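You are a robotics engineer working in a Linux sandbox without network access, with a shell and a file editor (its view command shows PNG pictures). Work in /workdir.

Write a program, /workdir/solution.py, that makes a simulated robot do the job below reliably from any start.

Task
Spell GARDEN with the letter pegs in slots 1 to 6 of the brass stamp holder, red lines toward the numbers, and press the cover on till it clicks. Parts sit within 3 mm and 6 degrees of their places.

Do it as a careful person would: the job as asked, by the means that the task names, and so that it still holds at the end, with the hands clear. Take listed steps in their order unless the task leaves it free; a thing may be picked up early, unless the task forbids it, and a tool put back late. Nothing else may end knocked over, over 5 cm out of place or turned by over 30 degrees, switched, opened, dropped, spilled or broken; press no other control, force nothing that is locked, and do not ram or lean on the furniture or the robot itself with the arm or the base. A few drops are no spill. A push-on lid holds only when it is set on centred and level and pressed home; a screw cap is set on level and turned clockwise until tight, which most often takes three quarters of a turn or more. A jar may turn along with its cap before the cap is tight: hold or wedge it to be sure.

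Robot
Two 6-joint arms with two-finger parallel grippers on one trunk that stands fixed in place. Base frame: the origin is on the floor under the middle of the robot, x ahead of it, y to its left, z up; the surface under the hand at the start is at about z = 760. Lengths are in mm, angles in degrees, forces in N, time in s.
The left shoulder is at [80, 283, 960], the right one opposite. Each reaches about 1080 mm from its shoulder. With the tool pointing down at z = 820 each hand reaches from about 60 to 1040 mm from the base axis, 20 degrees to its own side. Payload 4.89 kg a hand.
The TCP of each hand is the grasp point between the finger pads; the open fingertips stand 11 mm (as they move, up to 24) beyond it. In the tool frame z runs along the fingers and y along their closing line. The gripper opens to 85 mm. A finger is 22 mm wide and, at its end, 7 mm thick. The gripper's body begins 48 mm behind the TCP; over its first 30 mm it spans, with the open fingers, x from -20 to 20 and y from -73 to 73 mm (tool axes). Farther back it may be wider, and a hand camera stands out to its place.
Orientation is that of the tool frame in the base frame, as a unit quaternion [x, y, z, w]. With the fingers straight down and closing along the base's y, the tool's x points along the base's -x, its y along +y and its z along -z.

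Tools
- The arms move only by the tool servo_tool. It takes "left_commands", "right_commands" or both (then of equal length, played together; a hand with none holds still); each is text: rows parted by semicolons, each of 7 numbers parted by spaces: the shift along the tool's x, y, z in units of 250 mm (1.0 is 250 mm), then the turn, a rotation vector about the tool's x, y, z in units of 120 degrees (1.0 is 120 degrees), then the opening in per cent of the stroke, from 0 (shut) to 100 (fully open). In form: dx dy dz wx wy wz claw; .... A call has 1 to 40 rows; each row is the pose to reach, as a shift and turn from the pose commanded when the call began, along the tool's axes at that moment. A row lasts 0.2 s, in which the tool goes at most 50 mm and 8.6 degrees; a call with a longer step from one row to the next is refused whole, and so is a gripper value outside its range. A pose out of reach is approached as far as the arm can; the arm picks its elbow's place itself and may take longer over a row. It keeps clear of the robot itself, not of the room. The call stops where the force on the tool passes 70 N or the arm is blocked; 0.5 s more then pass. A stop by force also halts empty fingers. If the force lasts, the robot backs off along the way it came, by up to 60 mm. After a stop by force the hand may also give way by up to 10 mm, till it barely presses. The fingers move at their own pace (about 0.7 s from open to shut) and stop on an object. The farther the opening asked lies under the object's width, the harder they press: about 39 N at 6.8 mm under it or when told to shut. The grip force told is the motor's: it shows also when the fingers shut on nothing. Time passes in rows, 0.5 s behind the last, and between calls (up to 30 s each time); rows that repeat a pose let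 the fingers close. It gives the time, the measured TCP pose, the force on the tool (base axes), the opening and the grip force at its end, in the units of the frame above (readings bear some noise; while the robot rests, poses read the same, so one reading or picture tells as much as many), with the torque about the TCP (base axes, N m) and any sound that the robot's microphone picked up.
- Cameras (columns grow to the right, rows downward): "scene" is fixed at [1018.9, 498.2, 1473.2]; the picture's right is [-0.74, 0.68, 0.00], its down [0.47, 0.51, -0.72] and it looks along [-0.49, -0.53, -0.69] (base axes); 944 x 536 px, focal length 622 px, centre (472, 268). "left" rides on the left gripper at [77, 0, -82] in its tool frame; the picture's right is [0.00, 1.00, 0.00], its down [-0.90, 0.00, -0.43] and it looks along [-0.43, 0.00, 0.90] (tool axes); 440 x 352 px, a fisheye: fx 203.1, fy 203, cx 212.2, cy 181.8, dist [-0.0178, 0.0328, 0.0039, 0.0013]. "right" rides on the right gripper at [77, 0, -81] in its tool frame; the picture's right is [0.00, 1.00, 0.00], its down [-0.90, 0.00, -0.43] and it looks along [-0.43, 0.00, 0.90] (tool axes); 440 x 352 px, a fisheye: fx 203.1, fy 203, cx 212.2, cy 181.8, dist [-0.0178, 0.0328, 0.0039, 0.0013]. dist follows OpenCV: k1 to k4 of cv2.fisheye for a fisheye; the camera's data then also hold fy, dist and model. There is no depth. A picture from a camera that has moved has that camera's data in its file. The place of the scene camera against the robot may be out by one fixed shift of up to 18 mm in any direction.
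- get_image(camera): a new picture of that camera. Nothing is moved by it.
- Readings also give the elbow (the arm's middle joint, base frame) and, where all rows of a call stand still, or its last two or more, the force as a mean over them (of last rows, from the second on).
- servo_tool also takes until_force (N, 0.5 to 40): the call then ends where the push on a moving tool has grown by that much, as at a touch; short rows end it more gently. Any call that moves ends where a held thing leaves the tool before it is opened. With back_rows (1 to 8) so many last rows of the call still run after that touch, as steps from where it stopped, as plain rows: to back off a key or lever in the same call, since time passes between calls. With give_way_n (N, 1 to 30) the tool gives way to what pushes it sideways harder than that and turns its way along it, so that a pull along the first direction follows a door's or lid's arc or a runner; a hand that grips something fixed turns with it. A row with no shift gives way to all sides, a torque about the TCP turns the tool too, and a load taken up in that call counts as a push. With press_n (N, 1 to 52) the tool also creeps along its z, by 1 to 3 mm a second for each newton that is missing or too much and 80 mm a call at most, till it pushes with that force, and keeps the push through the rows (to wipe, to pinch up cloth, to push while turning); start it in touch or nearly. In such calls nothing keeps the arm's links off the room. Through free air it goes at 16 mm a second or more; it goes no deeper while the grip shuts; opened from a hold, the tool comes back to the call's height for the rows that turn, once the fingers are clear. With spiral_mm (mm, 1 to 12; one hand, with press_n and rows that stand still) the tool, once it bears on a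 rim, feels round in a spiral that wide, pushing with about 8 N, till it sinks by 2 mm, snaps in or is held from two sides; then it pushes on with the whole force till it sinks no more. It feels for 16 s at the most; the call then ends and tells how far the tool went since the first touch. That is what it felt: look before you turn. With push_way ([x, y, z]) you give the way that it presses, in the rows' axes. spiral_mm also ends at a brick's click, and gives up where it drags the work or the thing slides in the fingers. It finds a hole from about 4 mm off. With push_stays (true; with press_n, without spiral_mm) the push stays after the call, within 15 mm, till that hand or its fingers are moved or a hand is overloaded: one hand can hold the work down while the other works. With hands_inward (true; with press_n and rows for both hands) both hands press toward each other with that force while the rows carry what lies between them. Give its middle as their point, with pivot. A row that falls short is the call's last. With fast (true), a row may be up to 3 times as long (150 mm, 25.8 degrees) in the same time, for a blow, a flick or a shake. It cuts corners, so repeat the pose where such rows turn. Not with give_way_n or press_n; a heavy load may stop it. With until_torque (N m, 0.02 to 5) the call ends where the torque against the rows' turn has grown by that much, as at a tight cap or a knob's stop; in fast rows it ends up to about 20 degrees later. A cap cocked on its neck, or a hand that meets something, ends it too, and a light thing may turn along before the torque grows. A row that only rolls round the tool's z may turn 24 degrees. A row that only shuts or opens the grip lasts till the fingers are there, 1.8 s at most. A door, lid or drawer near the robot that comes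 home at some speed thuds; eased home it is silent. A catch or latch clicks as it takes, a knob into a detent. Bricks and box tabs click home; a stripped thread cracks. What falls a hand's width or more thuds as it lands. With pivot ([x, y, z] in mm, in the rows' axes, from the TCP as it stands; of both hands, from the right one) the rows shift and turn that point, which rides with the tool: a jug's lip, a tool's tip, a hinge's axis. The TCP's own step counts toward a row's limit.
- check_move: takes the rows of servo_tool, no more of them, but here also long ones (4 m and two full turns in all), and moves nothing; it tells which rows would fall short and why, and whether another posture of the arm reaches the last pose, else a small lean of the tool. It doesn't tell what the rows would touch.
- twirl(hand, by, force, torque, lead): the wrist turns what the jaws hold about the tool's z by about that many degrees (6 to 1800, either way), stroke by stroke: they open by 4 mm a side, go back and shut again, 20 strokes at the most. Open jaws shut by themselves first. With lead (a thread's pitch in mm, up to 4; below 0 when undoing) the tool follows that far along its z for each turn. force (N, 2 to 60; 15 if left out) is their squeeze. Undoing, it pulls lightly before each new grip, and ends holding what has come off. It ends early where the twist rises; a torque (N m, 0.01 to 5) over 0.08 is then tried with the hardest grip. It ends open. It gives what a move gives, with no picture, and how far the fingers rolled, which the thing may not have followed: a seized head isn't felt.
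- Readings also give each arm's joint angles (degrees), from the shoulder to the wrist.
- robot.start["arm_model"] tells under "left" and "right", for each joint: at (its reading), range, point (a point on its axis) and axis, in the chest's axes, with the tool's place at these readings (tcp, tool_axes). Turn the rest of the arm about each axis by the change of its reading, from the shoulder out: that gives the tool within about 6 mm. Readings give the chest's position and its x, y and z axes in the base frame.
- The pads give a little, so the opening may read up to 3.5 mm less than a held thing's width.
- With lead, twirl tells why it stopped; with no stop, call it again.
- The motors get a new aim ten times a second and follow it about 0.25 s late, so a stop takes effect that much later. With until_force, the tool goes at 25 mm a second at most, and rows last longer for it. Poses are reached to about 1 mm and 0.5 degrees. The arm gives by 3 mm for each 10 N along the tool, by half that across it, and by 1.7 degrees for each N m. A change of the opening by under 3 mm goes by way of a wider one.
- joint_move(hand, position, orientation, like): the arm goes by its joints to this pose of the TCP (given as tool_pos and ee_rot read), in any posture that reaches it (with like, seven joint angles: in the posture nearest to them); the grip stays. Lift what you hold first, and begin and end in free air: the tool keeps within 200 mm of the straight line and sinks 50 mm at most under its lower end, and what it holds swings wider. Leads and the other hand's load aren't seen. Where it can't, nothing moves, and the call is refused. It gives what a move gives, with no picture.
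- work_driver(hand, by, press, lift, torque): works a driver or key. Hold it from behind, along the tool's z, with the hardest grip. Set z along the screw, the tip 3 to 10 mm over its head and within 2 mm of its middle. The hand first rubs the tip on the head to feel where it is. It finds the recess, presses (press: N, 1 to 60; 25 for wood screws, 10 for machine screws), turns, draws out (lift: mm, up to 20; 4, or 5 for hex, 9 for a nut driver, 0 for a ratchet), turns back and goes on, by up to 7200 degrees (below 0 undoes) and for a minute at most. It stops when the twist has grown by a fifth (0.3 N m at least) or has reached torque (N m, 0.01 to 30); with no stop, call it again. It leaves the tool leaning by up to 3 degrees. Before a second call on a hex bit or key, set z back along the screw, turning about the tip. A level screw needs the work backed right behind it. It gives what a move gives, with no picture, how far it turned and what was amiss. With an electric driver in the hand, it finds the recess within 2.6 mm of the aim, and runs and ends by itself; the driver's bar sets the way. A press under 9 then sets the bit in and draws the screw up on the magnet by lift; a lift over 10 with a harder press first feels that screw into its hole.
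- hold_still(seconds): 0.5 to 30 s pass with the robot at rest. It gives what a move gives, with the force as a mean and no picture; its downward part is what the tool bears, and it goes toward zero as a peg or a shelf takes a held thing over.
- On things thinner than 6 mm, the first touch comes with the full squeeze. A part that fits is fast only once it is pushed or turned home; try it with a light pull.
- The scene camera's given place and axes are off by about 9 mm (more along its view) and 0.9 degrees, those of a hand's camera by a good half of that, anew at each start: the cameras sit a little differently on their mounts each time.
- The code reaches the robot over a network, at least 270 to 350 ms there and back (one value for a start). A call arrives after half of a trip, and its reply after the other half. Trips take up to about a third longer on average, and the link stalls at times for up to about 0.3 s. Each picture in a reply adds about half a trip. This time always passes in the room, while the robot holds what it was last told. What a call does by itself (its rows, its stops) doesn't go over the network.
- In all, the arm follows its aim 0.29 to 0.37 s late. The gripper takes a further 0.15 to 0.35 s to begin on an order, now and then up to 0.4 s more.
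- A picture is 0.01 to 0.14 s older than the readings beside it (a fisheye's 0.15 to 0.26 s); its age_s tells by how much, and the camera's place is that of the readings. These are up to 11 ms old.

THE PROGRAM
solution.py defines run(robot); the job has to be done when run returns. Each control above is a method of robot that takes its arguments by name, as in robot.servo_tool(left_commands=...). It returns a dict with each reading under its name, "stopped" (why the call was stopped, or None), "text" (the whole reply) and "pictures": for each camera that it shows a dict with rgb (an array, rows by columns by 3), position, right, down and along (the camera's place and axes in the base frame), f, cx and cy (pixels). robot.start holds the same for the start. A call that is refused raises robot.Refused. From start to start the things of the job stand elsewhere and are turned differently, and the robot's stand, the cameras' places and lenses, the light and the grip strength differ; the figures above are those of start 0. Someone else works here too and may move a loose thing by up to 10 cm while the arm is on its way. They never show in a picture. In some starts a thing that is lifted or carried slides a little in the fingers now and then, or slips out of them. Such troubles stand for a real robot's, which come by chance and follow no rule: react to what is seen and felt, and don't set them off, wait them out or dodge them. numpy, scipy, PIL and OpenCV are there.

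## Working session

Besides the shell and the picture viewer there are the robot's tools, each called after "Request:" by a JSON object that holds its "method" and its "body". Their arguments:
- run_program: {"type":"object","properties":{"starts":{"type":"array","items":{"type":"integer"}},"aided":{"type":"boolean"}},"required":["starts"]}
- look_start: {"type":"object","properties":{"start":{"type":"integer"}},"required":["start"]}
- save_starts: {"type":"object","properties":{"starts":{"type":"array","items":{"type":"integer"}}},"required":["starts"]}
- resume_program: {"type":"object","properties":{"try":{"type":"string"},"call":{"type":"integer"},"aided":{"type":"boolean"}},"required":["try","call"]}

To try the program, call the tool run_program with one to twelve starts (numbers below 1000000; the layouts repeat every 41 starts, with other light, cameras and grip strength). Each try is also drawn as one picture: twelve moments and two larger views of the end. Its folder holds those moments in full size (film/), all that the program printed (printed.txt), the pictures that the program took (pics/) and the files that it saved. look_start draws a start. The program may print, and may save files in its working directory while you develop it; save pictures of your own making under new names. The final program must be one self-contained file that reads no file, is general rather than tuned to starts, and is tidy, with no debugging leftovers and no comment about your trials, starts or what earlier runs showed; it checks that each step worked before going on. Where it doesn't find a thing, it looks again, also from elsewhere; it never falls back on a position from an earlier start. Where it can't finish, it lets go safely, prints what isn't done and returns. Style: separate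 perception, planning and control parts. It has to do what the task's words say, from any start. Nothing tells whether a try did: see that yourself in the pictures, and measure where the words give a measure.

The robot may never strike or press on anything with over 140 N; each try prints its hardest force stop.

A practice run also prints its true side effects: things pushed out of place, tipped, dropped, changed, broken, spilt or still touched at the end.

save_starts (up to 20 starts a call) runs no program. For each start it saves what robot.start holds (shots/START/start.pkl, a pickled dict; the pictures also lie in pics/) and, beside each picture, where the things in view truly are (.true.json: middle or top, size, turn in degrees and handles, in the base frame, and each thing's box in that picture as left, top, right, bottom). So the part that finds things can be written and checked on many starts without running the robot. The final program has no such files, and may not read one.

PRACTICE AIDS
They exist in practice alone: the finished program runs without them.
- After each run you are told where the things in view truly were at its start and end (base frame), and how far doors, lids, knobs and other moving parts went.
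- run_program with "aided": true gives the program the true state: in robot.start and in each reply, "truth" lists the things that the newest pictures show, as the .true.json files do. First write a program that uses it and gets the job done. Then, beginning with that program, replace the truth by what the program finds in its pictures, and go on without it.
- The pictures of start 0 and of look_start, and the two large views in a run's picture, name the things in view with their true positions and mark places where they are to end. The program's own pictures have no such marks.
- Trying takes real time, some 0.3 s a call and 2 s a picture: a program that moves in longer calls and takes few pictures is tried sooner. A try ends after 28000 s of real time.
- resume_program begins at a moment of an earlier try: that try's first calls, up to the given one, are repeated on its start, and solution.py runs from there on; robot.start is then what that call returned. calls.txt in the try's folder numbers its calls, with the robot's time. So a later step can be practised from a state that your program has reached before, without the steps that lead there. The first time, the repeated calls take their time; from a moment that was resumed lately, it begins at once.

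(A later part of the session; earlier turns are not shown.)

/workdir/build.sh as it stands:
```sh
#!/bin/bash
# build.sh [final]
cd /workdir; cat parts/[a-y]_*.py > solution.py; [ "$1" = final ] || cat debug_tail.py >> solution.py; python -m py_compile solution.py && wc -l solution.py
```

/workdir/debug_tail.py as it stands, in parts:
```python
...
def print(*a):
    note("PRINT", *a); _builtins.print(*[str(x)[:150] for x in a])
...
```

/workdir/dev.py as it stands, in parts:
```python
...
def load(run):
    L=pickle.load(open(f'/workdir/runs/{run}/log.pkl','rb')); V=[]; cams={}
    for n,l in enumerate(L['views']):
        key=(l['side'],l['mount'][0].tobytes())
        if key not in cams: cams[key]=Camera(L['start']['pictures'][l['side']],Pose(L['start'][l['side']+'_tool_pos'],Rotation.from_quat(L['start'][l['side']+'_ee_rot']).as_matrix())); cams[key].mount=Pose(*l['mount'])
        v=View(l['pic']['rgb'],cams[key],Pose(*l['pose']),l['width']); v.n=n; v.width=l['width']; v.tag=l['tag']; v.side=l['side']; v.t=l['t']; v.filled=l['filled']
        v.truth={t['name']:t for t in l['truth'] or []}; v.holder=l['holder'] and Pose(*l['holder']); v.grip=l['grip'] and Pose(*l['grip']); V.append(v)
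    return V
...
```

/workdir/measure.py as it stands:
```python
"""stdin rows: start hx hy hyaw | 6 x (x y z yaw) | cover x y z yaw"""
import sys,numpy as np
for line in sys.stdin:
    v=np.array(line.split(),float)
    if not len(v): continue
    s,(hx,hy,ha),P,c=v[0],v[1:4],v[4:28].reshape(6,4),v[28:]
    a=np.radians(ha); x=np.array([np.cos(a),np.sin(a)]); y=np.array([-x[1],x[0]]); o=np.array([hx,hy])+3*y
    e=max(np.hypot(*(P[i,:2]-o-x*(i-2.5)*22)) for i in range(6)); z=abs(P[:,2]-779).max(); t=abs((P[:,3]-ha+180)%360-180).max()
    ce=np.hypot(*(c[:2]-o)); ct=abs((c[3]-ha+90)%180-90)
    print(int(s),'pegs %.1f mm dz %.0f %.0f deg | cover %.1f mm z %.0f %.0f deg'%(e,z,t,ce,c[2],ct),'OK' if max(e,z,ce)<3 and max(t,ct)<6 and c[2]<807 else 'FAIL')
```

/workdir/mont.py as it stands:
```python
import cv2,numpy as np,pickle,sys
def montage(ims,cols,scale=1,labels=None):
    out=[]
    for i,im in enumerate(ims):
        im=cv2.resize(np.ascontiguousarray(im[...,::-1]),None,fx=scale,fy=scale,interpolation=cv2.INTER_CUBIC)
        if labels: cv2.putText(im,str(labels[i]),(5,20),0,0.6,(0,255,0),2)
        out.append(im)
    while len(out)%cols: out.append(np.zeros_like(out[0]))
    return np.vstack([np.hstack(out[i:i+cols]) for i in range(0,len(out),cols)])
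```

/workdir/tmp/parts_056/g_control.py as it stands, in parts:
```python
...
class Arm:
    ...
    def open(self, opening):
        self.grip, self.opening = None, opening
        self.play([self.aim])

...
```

Request:
{"method": "run_program", "body": {"starts": [3048,3049,3050,3051,3052,3053,3054,3055,3056,3057,3058,3059]}}

```text
start 3048: the program ran to its end; ended at 578 s after 230 calls; force stops 0; side effects: none; picture: runs/059_start3048/film.png
truly, at the start (base frame, mm): stamp holder middle [636.0, -61.0, 777.0], turned -145.0 degrees; letter g peg middle [701.0, 45.0, 770.0], turned -93.0 degrees; letter a peg middle [552.0, 215.0, 786.0], turned 72.0 degrees; letter r peg middle [521.0, -229.0, 786.0], turned 163.0 degrees; letter d peg middle [664.0, 57.0, 778.0], turned 6.0 degrees; letter e peg middle [763.0, 201.0, 772.0], turned 0.0 degrees; letter n peg middle [519.0, -331.0, 786.0], turned -145.0 degrees; clear cover middle [650.0, -381.0, 789.0], turned 66.0 degrees; letter b peg middle [535.0, -275.0, 786.0], turned 94.0 degrees; second letter board middle [590.0, -274.0, 764.0], turned -89.0 degrees; letter t peg middle [620.0, 216.0, 786.0], turned -3.0 degrees; letter s peg middle [684.0, 185.0, 786.0], turned 178.0 degrees; first letter board middle [626.0, 184.0, 764.0], turned -87.0 degrees; square acrylic block middle [802.0, -222.0, 770.0], turned -77.0 degrees; long lettering stamp middle [802.0, -222.0, 764.0], turned 103.0 degrees; ink pad lid middle [864.0, -328.0, 766.0], turned -4.0 degrees
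truly, at the end (base frame, mm): stamp holder middle [636.0, -61.0, 777.0], turned -145.0 degrees; letter g peg middle [683.0, -32.0, 779.0], turned -144.0 degrees; letter a peg middle [665.0, -45.0, 779.0], turned -145.0 degrees; letter r peg middle [647.0, -57.0, 779.0], turned -145.0 degrees; letter d peg middle [630.0, -70.0, 779.0], turned -145.0 degrees; letter e peg middle [611.0, -83.0, 779.0], turned -145.0 degrees; letter n peg middle [593.0, -96.0, 779.0], turned -145.0 degrees; clear cover middle [638.0, -64.0, 805.0], turned 35.0 degrees; letter b peg middle [535.0, -275.0, 786.0], turned 94.0 degrees; second letter board middle [590.0, -274.0, 764.0], turned -89.0 degrees; letter t peg middle [620.0, 216.0, 786.0], turned -3.0 degrees; white tag middle [790.0, -660.0, 760.0], turned -96.0 degrees; first letter board middle [626.0, 184.0, 764.0], turned -87.0 degrees; letter s peg middle [684.0, 185.0, 786.0], turned 178.0 degrees
truly, parts that move: heat tool switch slides from 0 (shut) to 12 (open) mm: 0 at the start, 0 to 0 on the way, 0 at the end
GARDEN is set and the cover has clicked on.

start 3049: the program ran to its end; ended at 630 s after 244 calls; force stops 0; side effects: none; picture: runs/059_start3049/film.png
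truly, at the start (base frame, mm): stamp holder middle [625.0, 8.0, 777.0], turned -165.0 degrees; letter g peg middle [610.0, 205.0, 786.0], turned 59.0 degrees; letter a peg middle [537.0, 204.0, 786.0], turned -106.0 degrees; letter r peg middle [593.0, -53.0, 770.0], turned -64.0 degrees; letter d peg middle [554.0, 341.0, 786.0], turned 111.0 degrees; letter e peg middle [665.0, 378.0, 786.0], turned -95.0 degrees; letter n peg middle [671.0, -50.0, 770.0], turned 100.0 degrees; clear cover middle [652.0, -304.0, 789.0], turned -61.0 degrees; letter b peg middle [562.0, -186.0, 786.0], turned 91.0 degrees; second letter board middle [617.0, -188.0, 764.0], turned -92.0 degrees; letter t peg middle [595.0, 313.0, 786.0], turned -4.0 degrees; letter s peg middle [659.0, 281.0, 786.0], turned 177.0 degrees; first letter board middle [601.0, 281.0, 764.0], turned -88.0 degrees; square acrylic block middle [802.0, -122.0, 770.0], turned -77.0 degrees; long lettering stamp middle [802.0, -122.0, 764.0], turned 103.0 degrees; ink pad lid middle [864.0, -228.0, 766.0], turned -4.0 degrees
truly, at the end (base frame, mm): stamp holder middle [625.0, 8.0, 777.0], turned -165.0 degrees; letter g peg middle [678.0, 20.0, 779.0], turned -165.0 degrees; letter a peg middle [657.0, 14.0, 779.0], turned -165.0 degrees; letter r peg middle [636.0, 8.0, 779.0], turned -164.0 degrees; letter d peg middle [614.0, 2.0, 779.0], turned -165.0 degrees; letter e peg middle [593.0, -4.0, 779.0], turned -165.0 degrees; letter n peg middle [572.0, -10.0, 779.0], turned -165.0 degrees; clear cover middle [625.0, 5.0, 805.0], turned 15.0 degrees; letter t peg middle [595.0, 313.0, 786.0], turned -4.0 degrees; first letter board middle [601.0, 281.0, 764.0], turned -88.0 degrees; letter s peg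 middle [659.0, 281.0, 786.0], turned 177.0 degrees; white tag middle [790.0, -560.0, 760.0], turned -96.0 degrees; letter b peg middle [562.0, -186.0, 786.0], turned 91.0 degrees; second letter board middle [617.0, -188.0, 764.0], turned -92.0 degrees
truly, parts that move: heat tool switch slides from 0 (shut) to 12 (open) mm: 0 at the start, 0 to 0 on the way, 0 at the end
set_letter: the peg is not where it was
GARDEN is set and the cover has clicked on.

start 3050: the program ran to its end; ended at 528 s after 216 calls; force stops 0; side effects: none; picture: runs/059_start3050/film.png
truly, at the start (base frame, mm): stamp holder middle [654.0, 22.0, 777.0], turned 166.0 degrees; letter g peg middle [518.0, 106.0, 786.0], turned -95.0 degrees; letter a peg middle [701.0, 285.0, 786.0], turned -88.0 degrees; letter r peg middle [566.0, -287.0, 786.0], turned 34.0 degrees; letter d peg middle [594.0, 341.0, 770.0], turned 118.0 degrees; letter e peg middle [664.0, 155.0, 786.0], turned -100.0 degrees; letter n peg middle [596.0, -388.0, 773.0], turned 175.0 degrees; clear cover middle [519.0, -188.0, 789.0], turned -90.0 degrees; letter b peg middle [568.0, -240.0, 786.0], turned 90.0 degrees; second letter board middle [623.0, -243.0, 764.0], turned -93.0 degrees; letter t peg middle [607.0, 240.0, 786.0], turned -4.0 degrees; letter s peg middle [671.0, 208.0, 786.0], turned 177.0 degrees; first letter board middle [613.0, 208.0, 764.0], turned -88.0 degrees; square acrylic block middle [802.0, -172.0, 770.0], turned -77.0 degrees; long lettering stamp middle [802.0, -172.0, 764.0], turned 103.0 degrees; ink pad lid middle [864.0, -278.0, 766.0], turned -4.0 degrees
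truly, at the end (base frame, mm): stamp holder middle [654.0, 22.0, 777.0], turned 166.0 degrees; letter g peg middle [707.0, 6.0, 779.0], turned 166.0 degrees; letter a peg middle [685.0, 12.0, 779.0], turned 167.0 degrees; letter r peg middle [664.0, 17.0, 779.0], turned 166.0 degrees; letter d peg middle [642.0, 22.0, 779.0], turned 166.0 degrees; letter e peg middle [621.0, 27.0, 779.0], turned 166.0 degrees; letter n peg middle [600.0, 33.0, 779.0], turned 166.0 degrees; clear cover middle [653.0, 20.0, 805.0], turned -14.0 degrees; letter b peg middle [568.0, -240.0, 786.0], turned 90.0 degrees; letter t peg middle [607.0, 240.0, 786.0], turned -4.0 degrees; white tag middle [790.0, -610.0, 760.0], turned -96.0 degrees; second letter board middle [623.0, -243.0, 764.0], turned -93.0 degrees; first letter board middle [613.0, 208.0, 764.0], turned -88.0 degrees; letter s peg middle [671.0, 208.0, 786.0], turned 177.0 degrees; heat tool switch middle [910.0, -621.0, 820.0], slid to 0.0 (shut 0.0, open 12.0)
truly, parts that move: heat tool switch slides from 0 (shut) to 12 (open) mm: 0 at the start, 0 to 0 on the way, 0 at the end
GARDEN is set and the cover has clicked on.

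start 3051: the program ran to its end; ended at 540 s after 215 calls; force stops 0; side effects: none; picture: runs/059_start3051/film.png
truly, at the start (base frame, mm): stamp holder middle [703.0, 94.0, 777.0], turned 132.0 degrees; letter g peg middle [618.0, 392.0, 786.0], turned -5.0 degrees; letter a peg middle [756.0, 263.0, 786.0], turned 87.0 degrees; letter r peg middle [799.0, -233.0, 773.0], turned 97.0 degrees; letter d peg middle [676.0, 259.0, 786.0], turned -33.0 degrees; letter e peg middle [628.0, 433.0, 786.0], turned 130.0 degrees; letter n peg middle [646.0, -243.0, 786.0], turned 74.0 degrees; clear cover middle [699.0, -164.0, 793.0], turned -90.0 degrees; letter b peg middle [599.0, -164.0, 786.0], turned 93.0 degrees; second letter board middle [654.0, -164.0, 764.0], turned -90.0 degrees; letter t peg middle [673.0, 366.0, 786.0], turned -18.0 degrees; letter s peg middle [728.0, 320.0, 786.0], turned 163.0 degrees; first letter board middle [671.0, 334.0, 764.0], turned -102.0 degrees; square acrylic block middle [852.0, -72.0, 770.0], turned -77.0 degrees; long lettering stamp middle [852.0, -72.0, 764.0], turned 103.0 degrees
truly, at the end (base frame, mm): stamp holder middle [703.0, 94.0, 777.0], turned 133.0 degrees; letter g peg middle [738.0, 51.0, 779.0], turned 133.0 degrees; letter a peg middle [723.0, 68.0, 779.0], turned 133.0 degrees; letter r peg middle [708.0, 84.0, 779.0], turned 133.0 degrees; letter d peg middle [693.0, 100.0, 779.0], turned 133.0 degrees; letter e peg middle [679.0, 117.0, 779.0], turned 133.0 degrees; letter n peg middle [663.0, 132.0, 779.0], turned 133.0 degrees; clear cover middle [701.0, 92.0, 805.0], turned -47.0 degrees; letter t peg middle [673.0, 366.0, 786.0], turned -18.0 degrees; first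 letter board middle [671.0, 334.0, 764.0], turned -102.0 degrees; letter s peg middle [728.0, 320.0, 786.0], turned 163.0 degrees; white tag middle [840.0, -510.0, 760.0], turned -96.0 degrees; letter b peg middle [599.0, -164.0, 786.0], turned 93.0 degrees
GARDEN is set and the cover has clicked on.

start 3052: the program ran to its end; ended at 492 s after 198 calls; force stops 0; side effects: none; picture: runs/059_start3052/film.png
truly, at the start (base frame, mm): stamp holder middle [681.0, 131.0, 777.0], turned 156.0 degrees; letter g peg middle [683.0, 369.0, 786.0], turned -2.0 degrees; letter a peg middle [754.0, 360.0, 786.0], turned 65.0 degrees; letter r peg middle [651.0, 68.0, 773.0], turned -2.0 degrees; letter d peg middle [584.0, 362.0, 786.0], turned 28.0 degrees; letter e peg middle [783.0, 262.0, 778.0], turned 41.0 degrees; letter n peg middle [704.0, -14.0, 786.0], turned -67.0 degrees; clear cover middle [716.0, -203.0, 789.0], turned -107.0 degrees; letter b peg middle [610.0, -89.0, 786.0], turned 91.0 degrees; letter t peg middle [660.0, 441.0, 786.0], turned -10.0 degrees; second letter board middle [665.0, -91.0, 764.0], turned -92.0 degrees; first letter board middle [663.0, 409.0, 764.0], turned -94.0 degrees; letter s peg middle [721.0, 403.0, 786.0], turned 171.0 degrees; square acrylic block middle [852.0, -22.0, 770.0], turned -77.0 degrees; long lettering stamp middle [852.0, -22.0, 764.0], turned 103.0 degrees
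truly, at the end (base frame, mm): stamp holder middle [681.0, 131.0, 777.0], turned 156.0 degrees; letter g peg middle [731.0, 106.0, 779.0], turned 156.0 degrees; letter a peg middle [710.0, 115.0, 779.0], turned 156.0 degrees; letter r peg middle [690.0, 124.0, 779.0], turned 156.0 degrees; letter d peg middle [670.0, 133.0, 779.0], turned 156.0 degrees; letter e peg middle [650.0, 142.0, 779.0], turned 156.0 degrees; letter n peg middle [630.0, 151.0, 779.0], turned 156.0 degrees; clear cover middle [680.0, 128.0, 805.0], turned -24.0 degrees; letter t peg middle [660.0, 441.0, 786.0], turned -10.0 degrees; first letter board middle [663.0, 409.0, 764.0], turned -94.0 degrees; letter s peg middle [721.0, 403.0, 786.0], turned 171.0 degrees; white tag middle [840.0, -460.0, 760.0], turned -96.0 degrees
GARDEN is set and the cover has clicked on.

start 3053: the program ran to its end; ended at 548 s after 217 calls; force stops 0; side effects: none; picture: runs/059_start3053/film.png
truly, at the start (base frame, mm): stamp holder middle [650.0, -58.0, 777.0], turned -21.0 degrees; letter g peg middle [624.0, 84.0, 770.0], turned -86.0 degrees; letter a peg middle [574.0, 59.0, 778.0], turned 88.0 degrees; letter r peg middle [609.0, -192.0, 786.0], turned -132.0 degrees; letter d peg middle [560.0, 213.0, 786.0], turned -111.0 degrees; letter e peg middle [633.0, 47.0, 778.0], turned -172.0 degrees; letter n peg middle [702.0, -191.0, 786.0], turned -158.0 degrees; clear cover middle [745.0, -359.0, 789.0], turned 155.0 degrees; letter t peg middle [628.0, 244.0, 786.0], turned -16.0 degrees; letter s peg middle [684.0, 199.0, 786.0], turned 165.0 degrees; first letter board middle [627.0, 211.0, 764.0], turned -100.0 degrees; letter b peg middle [575.0, -290.0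, 786.0], turned 93.0 degrees; second letter board middle [630.0, -290.0, 764.0], turned -90.0 degrees; square acrylic block middle [802.0, -222.0, 770.0], turned -77.0 degrees; long lettering stamp middle [802.0, -222.0, 764.0], turned 103.0 degrees
truly, at the end (base frame, mm): stamp holder middle [644.0, -62.0, 777.0], turned -21.0 degrees; letter g peg middle [594.0, -39.0, 779.0], turned -22.0 degrees; letter a peg middle [615.0, -47.0, 779.0], turned -21.0 degrees; letter r peg middle [636.0, -55.0, 779.0], turned -21.0 degrees; letter d peg middle [656.0, -63.0, 779.0], turned -21.0 degrees; letter e peg middle [677.0, -71.0, 779.0], turned -21.0 degrees; letter n peg middle [697.0, -78.0, 779.0], turned -21.0 degrees; clear cover middle [645.0, -59.0, 805.0], turned 159.0 degrees; letter b peg middle [575.0, -290.0, 786.0], turned 93.0 degrees; second letter board middle [630.0, -290.0, 764.0], turned -90.0 degrees; letter t peg middle [628.0, 244.0, 786.0], turned -16.0 degrees; first letter board middle [627.0, 211.0, 764.0], turned -100.0 degrees; letter s peg middle [684.0, 199.0, 786.0], turned 165.0 degrees
set_letter: the peg is not down in its slot
GARDEN is set and the cover has clicked on.

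start 3054: the program ran to its end; ended at 664 s after 261 calls; force stops 0; side effects: none; picture: runs/059_start3054/film.png
truly, at the start (base frame, mm): stamp holder middle [700.0, -75.0, 777.0], turned -89.0 degrees; letter g peg middle [730.0, 178.0, 770.0], turned 176.0 degrees; letter a peg middle [696.0, 74.0, 786.0], turned 165.0 degrees; letter r peg middle [585.0, -182.0, 778.0], turned -173.0 degrees; letter d peg middle [605.0, 252.0, 786.0], turned -111.0 degrees; letter e peg middle [645.0, 296.0, 773.0], turned 20.0 degrees; letter n peg middle [607.0, -305.0, 786.0], turned 177.0 degrees; clear cover middle [654.0, -328.0, 793.0], turned -81.0 degrees; letter t peg middle [603.0, 184.0, 786.0], turned -11.0 degrees; letter s peg middle [662.0, 145.0, 786.0], turned 170.0 degrees; first letter board middle [605.0, 152.0, 764.0], turned -95.0 degrees; letter b peg middle [555.0, -343.0, 786.0], turned 102.0 degrees; second letter board middle [610.0, -335.0, 764.0], turned -81.0 degrees; square acrylic block middle [802.0, -222.0, 770.0], turned -77.0 degrees; long lettering stamp middle [802.0, -222.0, 764.0], turned 103.0 degrees; ink pad lid middle [864.0, -328.0, 766.0], turned -4.0 degrees
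truly, at the end (base frame, mm): stamp holder middle [699.0, -75.0, 777.0], turned -90.0 degrees; letter g peg middle [702.0, -19.0, 779.0], turned -90.0 degrees; letter a peg middle [702.0, -42.0, 779.0], turned -89.0 degrees; letter r peg middle [702.0, -64.0, 779.0], turned -90.0 degrees; letter d peg middle [702.0, -86.0, 779.0], turned -90.0 degrees; letter e peg middle [702.0, -107.0, 779.0], turned -89.0 degrees; letter n peg middle [703.0, -130.0, 779.0], turned -90.0 degrees; clear cover middle [702.0, -75.0, 805.0], turned -90.0 degrees; letter b peg middle [555.0, -343.0, 786.0], turned 102.0 degrees; second letter board middle [610.0, -335.0, 764.0], turned -81.0 degrees; white tag middle [790.0, -660.0, 760.0], turned -96.0 degrees; letter t peg middle [603.0, 184.0, 786.0], turned -11.0 degrees; first letter board middle [605.0, 152.0, 764.0], turned -95.0 degrees
set_cover: the right hand lost what it held
GARDEN is set and the cover has clicked on.

start 3055: the program ran to its end; ended at 1377 s after 571 calls; force stops 0; side effects: none; picture: runs/059_start3055/film.png
truly, at the start (base frame, mm): stamp holder middle [632.0, 7.0, 777.0], turned -179.0 degrees; letter g peg middle [481.0, 311.0, 770.0], turned -178.0 degrees; letter a peg middle [722.0, 394.0, 773.0], turned -7.0 degrees; letter r peg middle [756.0, -226.0, 773.0], turned -90.0 degrees; letter d peg middle [537.0, 190.0, 786.0], turned 156.0 degrees; letter e peg middle [663.0, 192.0, 786.0], turned 179.0 degrees; letter n peg middle [591.0, -274.0, 786.0], turned 7.0 degrees; clear cover middle [650.0, -142.0, 789.0], turned 99.0 degrees; letter b peg middle [557.0, -175.0, 786.0], turned 91.0 degrees; second letter board middle [612.0, -177.0, 764.0], turned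 -92.0 degrees; letter t peg middle [618.0, 300.0, 786.0], turned -16.0 degrees; letter s peg middle [674.0, 256.0, 786.0], turned 165.0 degrees; first letter board middle [618.0, 268.0, 764.0], turned -100.0 degrees; square acrylic block middle [802.0, -122.0, 770.0], turned -77.0 degrees; long lettering stamp middle [802.0, -122.0, 764.0], turned 103.0 degrees; ink pad lid middle [864.0, -228.0, 766.0], turned -4.0 degrees
truly, at the end (base frame, mm): stamp holder middle [632.0, 8.0, 777.0], turned -180.0 degrees; letter g peg middle [687.0, 5.0, 779.0], turned -180.0 degrees; letter a peg middle [665.0, 5.0, 779.0], turned 180.0 degrees; letter r peg middle [643.0, 4.0, 779.0], turned -180.0 degrees; letter d peg middle [621.0, 5.0, 779.0], turned -180.0 degrees; letter e peg middle [599.0, 4.0, 779.0], turned -180.0 degrees; letter n peg middle [577.0, 4.0, 779.0], turned 180.0 degrees; clear cover middle [632.0, 5.0, 805.0], turned -180.0 degrees; letter t peg middle [618.0, 300.0, 786.0], turned -16.0 degrees; first letter board middle [618.0, 268.0, 764.0], turned -100.0 degrees; white tag middle [790.0, -560.0, 760.0], turned -96.0 degrees; letter s peg middle [674.0, 256.0, 786.0], turned 165.0 degrees; letter b peg middle [557.0, -175.0, 786.0], turned 91.0 degrees; second letter board middle [612.0, -177.0, 764.0], turned -92.0 degrees; heat tool switch middle [910.0, -571.0, 820.0], slid to 0.0 (shut 0.0, open 12.0)
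truly, parts that move: heat tool switch slides from 0 (shut) to 12 (open) mm: 0 at the start, 0 to 0 on the way, 0 at the end
set_letter: the fingers closed on nothing
set_letter: the peg is not as it was read
set_letter: the peg is not down in its slot
set_letter: the way into the holder is not free
set_letter: the way into the holder is not free
set_letter: the way into the holder is not free
set_letter: the way into the holder is not free
set_letter: the way into the holder is not free
set_letter: the way into the holder is not free
set_letter: the left hand lost what it held
GARDEN is set and the cover has clicked on.

start 3056: the program ran to its end; ended at 637 s after 246 calls; force stops 0; side effects: none; picture: runs/059_start3056/film.png
truly, at the start (base frame, mm): stamp holder middle [675.0, -81.0, 777.0], turned 137.0 degrees; letter g peg middle [645.0, 277.0, 786.0], turned -84.0 degrees; letter a peg middle [821.0, 232.0, 773.0], turned -169.0 degrees; letter r peg middle [605.0, -340.0, 786.0], turned 90.0 degrees; letter d peg middle [541.0, 110.0, 773.0], turned 93.0 degrees; letter e peg middle [707.0, 105.0, 786.0], turned 56.0 degrees; letter n peg middle [534.0, -193.0, 770.0], turned 174.0 degrees; clear cover middle [730.0, -309.0, 793.0], turned -85.0 degrees; letter b peg middle [625.0, -290.0, 786.0], turned 93.0 degrees; second letter board middle [680.0, -290.0, 764.0], turned -90.0 degrees; letter t peg middle [680.0, 231.0, 786.0], turned -6.0 degrees; letter s peg middle [743.0, 197.0, 786.0], turned 175.0 degrees; first letter board middle [685.0, 199.0, 764.0], turned -90.0 degrees; square acrylic block middle [852.0, -222.0, 770.0], turned -77.0 degrees; long lettering stamp middle [852.0, -222.0, 764.0], turned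 103.0 degrees; ink pad lid middle [914.0, -328.0, 766.0], turned -4.0 degrees
truly, at the end (base frame, mm): stamp holder middle [675.0, -81.0, 777.0], turned 138.0 degrees; letter g peg middle [713.0, -120.0, 779.0], turned 137.0 degrees; letter a peg middle [697.0, -105.0, 779.0], turned 137.0 degrees; letter r peg middle [681.0, -90.0, 779.0], turned 138.0 degrees; letter d peg middle [664.0, -76.0, 779.0], turned 137.0 degrees; letter e peg middle [648.0, -61.0, 779.0], turned 138.0 degrees; letter n peg middle [632.0, -46.0, 779.0], turned 137.0 degrees; clear cover middle [673.0, -83.0, 805.0], turned -42.0 degrees; letter b peg middle [625.0, -290.0, 786.0], turned 93.0 degrees; second letter board middle [680.0, -290.0, 764.0], turned -90.0 degrees; letter t peg middle [680.0, 231.0, 786.0], turned -6.0 degrees; white tag middle [840.0, -660.0, 760.0], turned -96.0 degrees; first letter board middle [685.0, 199.0, 764.0], turned -90.0 degrees
GARDEN is set and the cover has clicked on.

start 3057: the program ran to its end; ended at 447 s after 184 calls; force stops 0; side effects: none; picture: runs/059_start3057/film.png
truly, at the start (base frame, mm): stamp holder middle [655.0, -46.0, 777.0], turned -62.0 degrees; letter g peg middle [709.0, 154.0, 786.0], turned -130.0 degrees; letter a peg middle [546.0, 136.0, 786.0], turned -121.0 degrees; letter r peg middle [533.0, -242.0, 786.0], turned -30.0 degrees; letter d peg middle [743.0, 172.0, 778.0], turned 118.0 degrees; letter e peg middle [566.0, 281.0, 786.0], turned -111.0 degrees; letter n peg middle [481.0, -381.0, 773.0], turned 153.0 degrees; clear cover middle [698.0, -387.0, 789.0], turned -10.0 degrees; letter t peg middle [622.0, 246.0, 786.0], turned -8.0 degrees; letter s peg middle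 [684.0, 210.0, 786.0], turned 173.0 degrees; first letter board middle [626.0, 214.0, 764.0], turned -92.0 degrees; letter b peg middle [575.0, -290.0, 786.0], turned 93.0 degrees; second letter board middle [630.0, -290.0, 764.0], turned -90.0 degrees; square acrylic block middle [802.0, -222.0, 770.0], turned -77.0 degrees; long lettering stamp middle [802.0, -222.0, 764.0], turned 103.0 degrees
truly, at the end (base frame, mm): stamp holder middle [655.0, -46.0, 777.0], turned -62.0 degrees; letter g peg middle [631.0, 4.0, 779.0], turned -62.0 degrees; letter a peg middle [642.0, -16.0, 779.0], turned -62.0 degrees; letter r peg middle [652.0, -35.0, 779.0], turned -62.0 degrees; letter d peg middle [663.0, -54.0, 779.0], turned -62.0 degrees; letter e peg middle [673.0, -73.0, 779.0], turned -61.0 degrees; letter n peg middle [683.0, -93.0, 779.0], turned -62.0 degrees; clear cover middle [657.0, -44.0, 805.0], turned -62.0 degrees; letter b peg middle [575.0, -290.0, 786.0], turned 93.0 degrees; second letter board middle [630.0, -290.0, 764.0], turned -90.0 degrees; letter t peg middle [622.0, 246.0, 786.0], turned -8.0 degrees; white tag middle [790.0, -660.0, 760.0], turned -96.0 degrees; first letter board middle [626.0, 214.0, 764.0], turned -92.0 degrees; letter s peg middle [684.0, 210.0, 786.0], turned 173.0 degrees
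GARDEN is set and the cover has clicked on.

start 3058: the program ran to its end; ended at 449 s after 185 calls; force stops 0; side effects: none; picture: runs/059_start3058/film.png
truly, at the start (base frame, mm): stamp holder middle [629.0, -36.0, 777.0], turned 127.0 degrees; letter g peg middle [611.0, 133.0, 786.0], turned -145.0 degrees; letter a peg middle [629.0, 329.0, 773.0], turned -162.0 degrees; letter r peg middle [516.0, -395.0, 778.0], turned 57.0 degrees; letter d peg middle [567.0, 267.0, 786.0], turned 173.0 degrees; letter e peg middle [681.0, 111.0, 786.0], turned 30.0 degrees; letter n peg middle [589.0, -327.0, 786.0], turned -39.0 degrees; clear cover middle [664.0, -401.0, 785.0], turned 3.0 degrees; letter t peg middle [632.0, 207.0, 786.0], turned -1.0 degrees; letter s peg middle [698.0, 179.0, 786.0], turned -180.0 degrees; letter b peg middle [552.0, -282.0, 786.0], turned 91.0 degrees; first letter board middle [640.0, 175.0, 764.0], turned -85.0 degrees; second letter board middle [607.0, -284.0, 764.0], turned -92.0 degrees; square acrylic block middle [802.0, -222.0, 770.0], turned -77.0 degrees; long lettering stamp middle [802.0, -222.0, 764.0], turned 103.0 degrees; No 7 number stamp middle [991.0, 278.0, 769.0], turned -80.0 degrees
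truly, at the end (base frame, mm): stamp holder middle [629.0, -37.0, 777.0], turned 127.0 degrees; letter g peg middle [660.0, -83.0, 779.0], turned 126.0 degrees; letter a peg middle [646.0, -65.0, 779.0], turned 127.0 degrees; letter r peg middle [633.0, -47.0, 779.0], turned 127.0 degrees; letter d peg middle [620.0, -29.0, 779.0], turned 127.0 degrees; letter e peg middle [607.0, -12.0, 779.0], turned 126.0 degrees; letter n peg middle [594.0, 6.0, 779.0], turned 126.0 degrees; clear cover middle [627.0, -38.0, 805.0], turned -53.0 degrees; letter b peg middle [552.0, -282.0, 786.0], turned 91.0 degrees; second letter board middle [607.0, -284.0, 764.0], turned -92.0 degrees; white tag middle [790.0, -660.0, 760.0], turned -96.0 degrees; letter t peg middle [632.0, 207.0, 786.0], turned -1.0 degrees; first letter board middle [640.0, 175.0, 764.0], turned -85.0 degrees; letter s peg middle [698.0, 179.0, 786.0], turned -180.0 degrees
GARDEN is set and the cover has clicked on.

start 3059: the program ran to its end; ended at 572 s after 227 calls; force stops 0; side effects: none; picture: runs/059_start3059/film.png
truly, at the start (base frame, mm): stamp holder middle [623.0, 129.0, 777.0], turned -153.0 degrees; letter g peg middle [679.0, 419.0, 786.0], turned -65.0 degrees; letter a peg middle [582.0, 291.0, 786.0], turned 68.0 degrees; letter r peg middle [524.0, -274.0, 770.0], turned -95.0 degrees; letter d peg middle [488.0, 261.0, 770.0], turned 165.0 degrees; letter e peg middle [501.0, 328.0, 770.0], turned 33.0 degrees; letter n peg middle [592.0, -83.0, 786.0], turned -119.0 degrees; clear cover middle [680.0, -248.0, 789.0], turned 127.0 degrees; letter t peg middle [638.0, 356.0, 786.0], turned -10.0 degrees; letter s peg middle [699.0, 318.0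, 786.0], turned 171.0 degrees; first letter board middle [641.0, 324.0, 764.0], turned -94.0 degrees; letter b peg middle [553.0, -142.0, 786.0], turned 89.0 degrees; second letter board middle [608.0, -145.0, 764.0], turned -94.0 degrees; square acrylic block middle [802.0, -72.0, 770.0], turned -77.0 degrees; long lettering stamp middle [802.0, -72.0, 764.0], turned 103.0 degrees; ink pad lid middle [864.0, -178.0, 766.0], turned -4.0 degrees
truly, at the end (base frame, mm): stamp holder middle [623.0, 129.0, 777.0], turned -153.0 degrees; letter g peg middle [673.0, 151.0, 779.0], turned -153.0 degrees; letter a peg middle [654.0, 142.0, 779.0], turned -154.0 degrees; letter r peg middle [634.0, 132.0, 779.0], turned -153.0 degrees; letter d peg middle [615.0, 121.0, 779.0], turned -153.0 degrees; letter e peg middle [595.0, 112.0, 779.0], turned -153.0 degrees; letter n peg middle [575.0, 102.0, 779.0], turned -154.0 degrees; clear cover middle [624.0, 127.0, 805.0], turned -153.0 degrees; letter t peg middle [638.0, 356.0, 786.0], turned -10.0 degrees; first letter board middle [641.0, 324.0, 764.0], turned -94.0 degrees; letter s peg middle [699.0, 318.0, 786.0], turned 171.0 degrees; white tag middle [790.0, -510.0, 760.0], turned -96.0 degrees; letter b peg middle [553.0, -142.0, 786.0], turned 89.0 degrees; heat tool switch middle [910.0, -521.0, 820.0], slid to 0.0 (shut 0.0, open 12.0)
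truly, parts that move: heat tool switch slides from 0 (shut) to 12 (open) mm: 0 at the start, 0 to 0 on the way, 0 at the end
GARDEN is set and the cover has clicked on.
```

```bash
cd /workdir && cat > tmp/end_059.txt <<'E'
3048 636 -61 -145  683 -32 779 -144  665 -45 779 -145  647 -57 779 -145  630 -70 779 -145  611 -83 779 -145  593 -96 779 -145  638 -64 805 35
3049 625 8 -165  678 20 779 -165  657 14 779 -165  636 8 779 -164  614 2 779 -165  593 -4 779 -165  572 -10 779 -165  625 5 805 15
3050 654 22 166  707 6 779 166  685 12 779 167  664 17 779 166  642 22 779 166  621 27 779 166  600 33 779 166  653 20 805 -14
3051 703 94 133  738 51 779 133  723 68 779 133  708 84 779 133  693 100 779 133  679 117 779 133  663 132 779 133  701 92 805 -47
3052 681 131 156  731 106 779 156  710 115 779 156  690 124 779 156  670 133 779 156  650 142 779 156  630 151 779 156  680 128 805 -24
3053 644 -62 -21  594 -39 779 -22  615 -47 779 -21  636 -55 779 -21  656 -63 779 -21  677 -71 779 -21  697 -78 779 -21  645 -59 805 159
3054 699 -75 -90  702 -19 779 -90  702 -42 779 -89  702 -64 779 -90  702 -86 779 -90  702 -107 779 -89  703 -130 779 -90  702 -75 805 -90
3055 632 8 -180  687 5 779 -180  665 5 779 180  643 4 779 -180  621 5 779 -180  599 4 779 -180  577 4 779 180  632 5 805 -180
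3056 675 -81 138  713 -120 779 137  697 -105 779 137  681 -90 779 138  664 -76 779 137  648 -61 779 138  632 -46 779 137  673 -83 805 -42
3057 655 -46 -62  631 4 779 -62  642 -16 779 -62  652 -35 779 -62  663 -54 779 -62  673 -73 779 -61  683 -93 779 -62  657 -44 805 -62
3058 629 -37 127  660 -83 779 126  646 -65 779 127  633 -47 779 127  620 -29 779 127  607 -12 779 126  594 6 779 126  627 -38 805 -53
3059 623 129 -153  673 151 779 -153  654 142 779 -154  634 132 779 -153  615 121 779 -153  595 112 779 -153  575 102 779 -154  624 127 805 -153
E
python measure.py < tmp/end_059.txt; cat tmp/q3.py; ls runs/059_start3055/pics | wc -l; head -c 1200 runs/059_start3055/calls.txt; cat tmp/pl.py; cat mkres.py
```

```text
3048 pegs 1.3 mm dz 0 1 deg | cover 0.6 mm z 805 0 deg OK
3049 pegs 1.2 mm dz 0 1 deg | cover 0.8 mm z 805 0 deg OK
3050 pegs 0.9 mm dz 0 1 deg | cover 1.0 mm z 805 0 deg OK
3051 pegs 1.1 mm dz 0 0 deg | cover 0.2 mm z 805 0 deg OK
3052 pegs 1.0 mm dz 0 0 deg | cover 0.3 mm z 805 0 deg OK
3053 pegs 1.2 mm dz 0 1 deg | cover 0.2 mm z 805 0 deg OK
3054 pegs 1.0 mm dz 0 1 deg | cover 0.0 mm z 805 0 deg OK
3055 pegs 1.0 mm dz 0 0 deg | cover 0.0 mm z 805 0 deg OK
3056 pegs 0.9 mm dz 0 1 deg | cover 0.2 mm z 805 0 deg OK
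3057 pegs 0.8 mm dz 0 1 deg | cover 0.9 mm z 805 0 deg OK
3058 pegs 1.0 mm dz 0 1 deg | cover 0.9 mm z 805 0 deg OK
3059 pegs 0.7 mm dz 0 1 deg | cover 0.8 mm z 805 0 deg OK
import sys,glob,cv2,json
sys.path.insert(0,'/workdir')
from mont import montage
run=sys.argv[1]; lo,hi=int(sys.argv[2]),int(sys.argv[3])
num=lambda f:int(f.split('/')[-1].split('_')[0])
fs=sorted((f for f in glob.glob(f'runs/{run}/pics/*.png') if lo<=num(f)<=hi),key=num)[:12]
ims=[cv2.imread(f)[...,::-1].copy() for f in fs]
cv2.imwrite('tmp/a.png',montage(ims,4,labels=[f.split('/')[-1][:-4] for f in fs]))
print([(num(f),[round(x) for x in json.load(open(f[:-3]+'json'))['position']]) for f in fs])
388
1 3.0 s servo_tool
2 5.8 s servo_tool
3 6.1 s get_image
4 8.5 s servo_tool
5 8.8 s get_image
6 11.1 s servo_tool
7 11.4 s get_image
8 14.3 s servo_tool
9 14.6 s get_image
10 17.7 s servo_tool
11 18.0 s get_image
12 21.9 s servo_tool
13 22.3 s get_image
14 27.5 s servo_tool
15 27.9 s get_image
16 33.4 s servo_tool
17 36.0 s servo_tool
18 36.3 s get_image
19 43.1 s servo_tool
20 43.5 s get_image
21 46.1 s servo_tool
22 46.5 s get_image
23 49.1 s servo_tool
24 49.5 s get_image
25 52.1 s servo_tool
26 52.4 s get_image
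27 55.1 s servo_tool
28 55.5 s get_image
29 58.1 s servo_tool
30 58.4 s get_image
31 60.9 s servo_tool
32 64.9 s servo_tool
33 65.2 s get_image
34 67.5 s servo_tool
35 67.9 s get_image
36 70.8 s servo_tool
37 71.1 s get_image
38 74.2 s servo_tool
39 74.5 s get_image
40 78.4 s servo_tool
41 78.7 s get_image
42 83.5 s servo_tool
43 83.9 s get_image
44 89.4 s servo_tool
45 92.0 s servo_tool
46 92.4 s get_image
47 99.3 s servo_tool
48 99.6 s get_image
49 102.3 s servo_tool
50 102.6 s get_image
51 105.3 s servo_tool
52 105.6 s get_image
53 108.3 s servo_tool
54 108.6 s get_image
55 134.1 s servo_tool
56 139.4 s servo_tool
57 140.8 s servo_tool
58 141.2 s get_image
59 145.8 s s"""views from the saved pictures of a run without log"""
from dev import *
def pictures(run,side):
    out={}
    for f in sorted(glob.glob(f'/workdir/runs/{run}/pics/*_{side}.png')):
        d=json.load(open(f[:-3]+'json')); d['rgb']=cv2.imread(f)[...,::-1].copy(); out[int(f.split('/')[-1].split('_')[0])]=d
    return out
def eye(d): return Pose(d['position'],Rotation.from_matrix(np.array([d['right'],d['down'],d['along']]).T).as_matrix())
def views(run,side):
    P=pictures(run,side); mount=Pose([77,0,-82],Rotation.from_matrix(np.array([[0,1,0],[-.904,0,-.4275],[-.4275,0,.904]]).T).as_matrix())
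    cam=Camera(P[0],eye(P[0])@mount.inv())
    return cam,lambda n,w=85:View(P[n]['rgb'],cam,eye(P[n])@mount.inv(),w),list(P)
"""mkres.py START: logger build that can be resumed in the middle of any try of that start (the job begins afresh)"""
import sys,pickle,subprocess,numpy as np
st=dict(pickle.load(open(f'shots/{sys.argv[1]}/start.pkl','rb')))
st['pictures']={s:{**{k:v for k,v in p.items() if k!='rgb'},'shape':p['rgb'].shape} for s,p in st['pictures'].items() if s!='scene'}; st.pop('truth',None)
def plain(x):
    if isinstance(x,dict): return {k:plain(y) for k,y in x.items()}
    if isinstance(x,(list,tuple)): return [plain(y) for y in x]
    return x.tolist() if isinstance(x,(np.ndarray,np.generic)) else x
subprocess.run(['./build.sh'])
open('solution.py','a').write('''
_S=%r
def _exp(robot):
    for p in _S['pictures'].values(): p['rgb']=np.zeros(p['shape'],np.uint8)
    robot.start=_S; job=Job(robot)
    r=robot.hold_still(seconds=0.5)
    for a in job.arms: a.reading=r; a.aim=a.pose
    try: job.do()
    finally: job.finish()
_run=_exp
'''%plain(st))
```

View /workdir/runs/059_start3055/film.png

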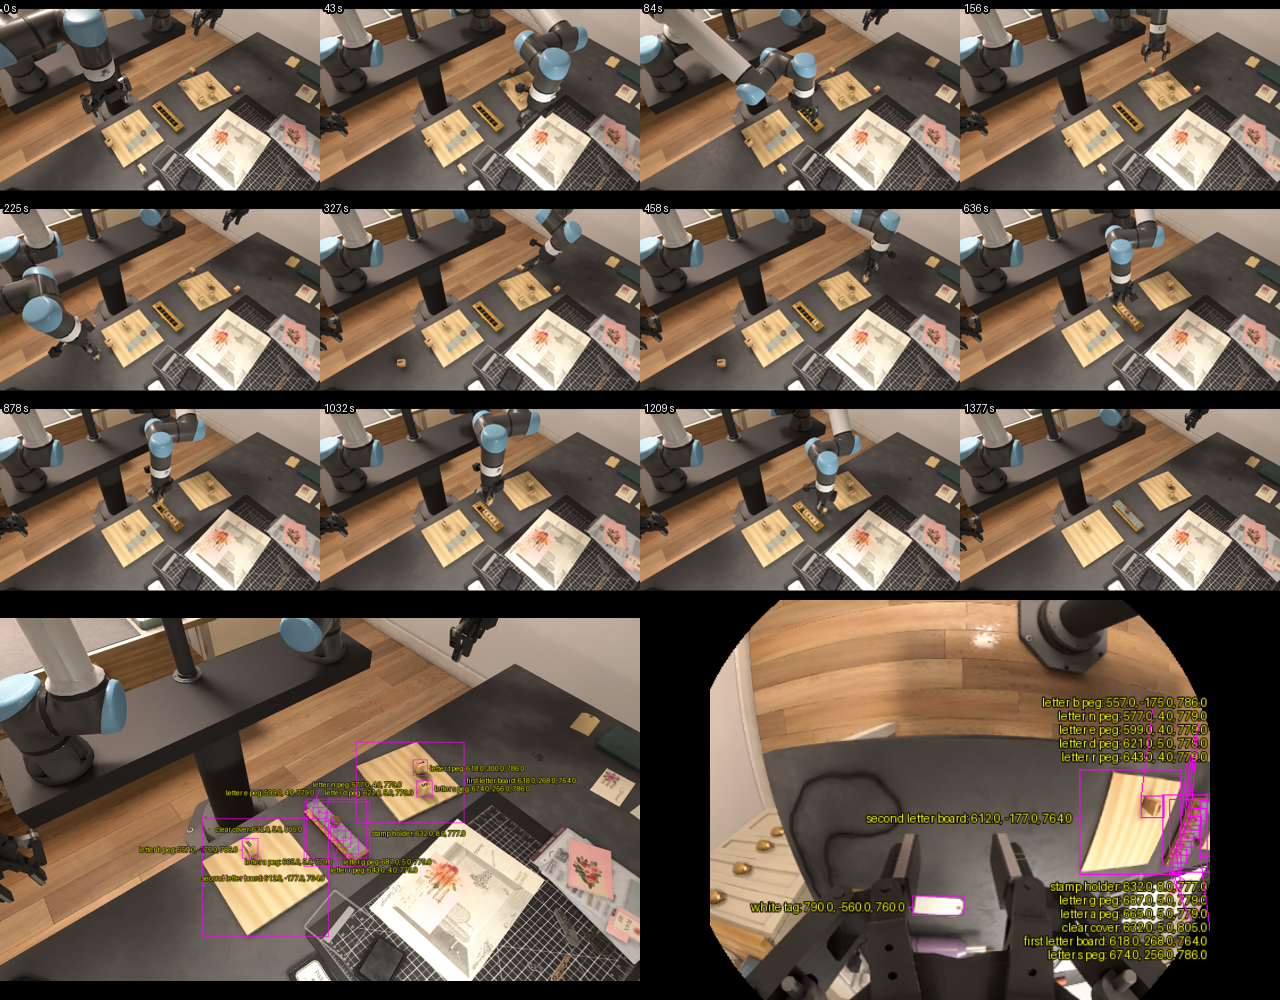

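```bash
cd /workdir && python - <<'E'
import glob,json
calls={int(l.split()[0]):(float(l.split()[1]),l.split()[3]) for l in open('runs/059_start3055/calls.txt') if l[0].isdigit()}
imgs=[n for n,(t,k) in calls.items() if k=='get_image']
num=lambda f:int(f.split('/')[-1].split('_')[0])
fs=sorted(glob.glob('runs/059_start3055/pics/*.json'),key=num)
print(len(imgs),len(fs),[num(f) for f in fs[:8]])
out=[]
for f in fs:
    n=num(f)
    if n==0: continue
    p=json.load(open(f))['position']
    out.append((n,f.split('_')[-1][0],[round(x) for x in p]))
for (n,s,p),c in list(zip(out,imgs))[70:135]: print(n,c,calls[c][0],s,p,end=' | ')
E
```

```text
191 194 [0, 0, 0, 4, 6, 9, 11, 14]
258 219 566.6 l [520, 2, 920] | 264 224 576.0 l [519, 3, 925] | 267 227 585.0 r [516, -282, 925] | 269 229 587.3 r [512, -283, 924] | 273 233 596.9 r [495, 2, 949] | 275 235 600.5 r [496, 4, 916] | 281 240 610.1 r [496, 4, 924] | 284 243 619.9 l [548, -57, 1004] | 286 245 622.5 l [666, 3, 1006] | 288 247 625.1 l [549, 65, 1006] | 292 250 636.6 l [656, 3, 925] | 297 255 650.9 l [497, 3, 951] | 300 258 657.1 l [496, 2, 951] | 303 261 663.4 l [497, 6, 951] | 306 264 669.6 l [496, 4, 952] | 309 266 672.5 l [558, 3, 1005] | 311 268 675.3 l [578, 114, 1005] | 317 274 690.0 l [547, -56, 1005] | 319 276 692.6 l [668, 4, 1006] | 321 278 695.2 l [548, 64, 1005] | 323 280 705.4 l [522, 77, 924] | 328 284 714.5 l [494, 4, 952] | 330 286 717.4 l [559, 4, 1006] | 332 288 720.3 l [578, 114, 1006] | 334 290 723.8 l [496, 2, 952] | 336 292 726.6 l [558, 6, 1007] | 338 294 729.5 l [578, 115, 1006] | 340 296 732.9 l [497, 6, 954] | 342 298 735.8 l [558, 6, 1005] | 344 300 738.6 l [579, 116, 1005] | 346 302 742.0 l [497, 5, 954] | 348 304 744.9 l [558, 5, 1005] | 351 306 747.8 l [577, 114, 1006] | 357 312 761.8 l [547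, -54, 1005] | 359 314 764.4 l [668, 4, 1006] | 361 316 767.0 l [548, 64, 1007] | 363 318 776.4 l [563, 76, 924] | 367 322 785.8 l [497, 4, 952] | 370 324 788.6 l [558, 5, 1005] | 372 326 791.4 l [579, 114, 1006] | 374 328 794.6 l [578, -104, 1005] | 376 330 798.0 l [498, 0, 952] | 378 332 800.9 l [558, 2, 1006] | 380 334 803.7 l [578, 112, 1006] | 382 336 807.1 l [498, 6, 952] | 384 338 810.0 l [558, 6, 1006] | 386 340 812.8 l [579, 115, 1006] | 388 342 816.0 l [578, -105, 1006] | 390 344 819.4 l [499, 3, 952] | 392 346 822.2 l [559, 1, 1006] | 394 348 825.0 l [578, 112, 1008] | 401 354 839.5 l [547, -54, 1005] | 403 356 842.1 l [669, 5, 1006] | 405 358 844.6 l [549, 64, 1007] | 408 361 860.0 r [631, 13, 938] | 411 364 869.4 l [521, 239, 925] | 416 368 878.8 l [499, 2, 951] | 419 371 885.0 l [497, 2, 952] | 422 374 891.3 l [497, 6, 951] | 425 377 897.5 l [497, 4, 952] | 432 384 915.8 l [549, -57, 1006] | 434 386 918.4 l [666, 3, 1006] | 436 388 921.0 l [548, 62, 1006] | 439 390 930.3 l [562, 118, 925] | 443 394 939.9 l [498, 5, 951] | 
```

```bash
cd /workdir && python tmp/q3.py 059_start3055 273 317
```

```text
[(273, [495, 2, 949]), (275, [496, 4, 916]), (281, [496, 4, 924]), (284, [548, -57, 1004]), (286, [666, 3, 1006]), (288, [549, 65, 1006]), (292, [656, 3, 925]), (297, [497, 3, 951]), (300, [496, 2, 951]), (303, [497, 6, 951]), (306, [496, 4, 952]), (309, [558, 3, 1005])]
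```

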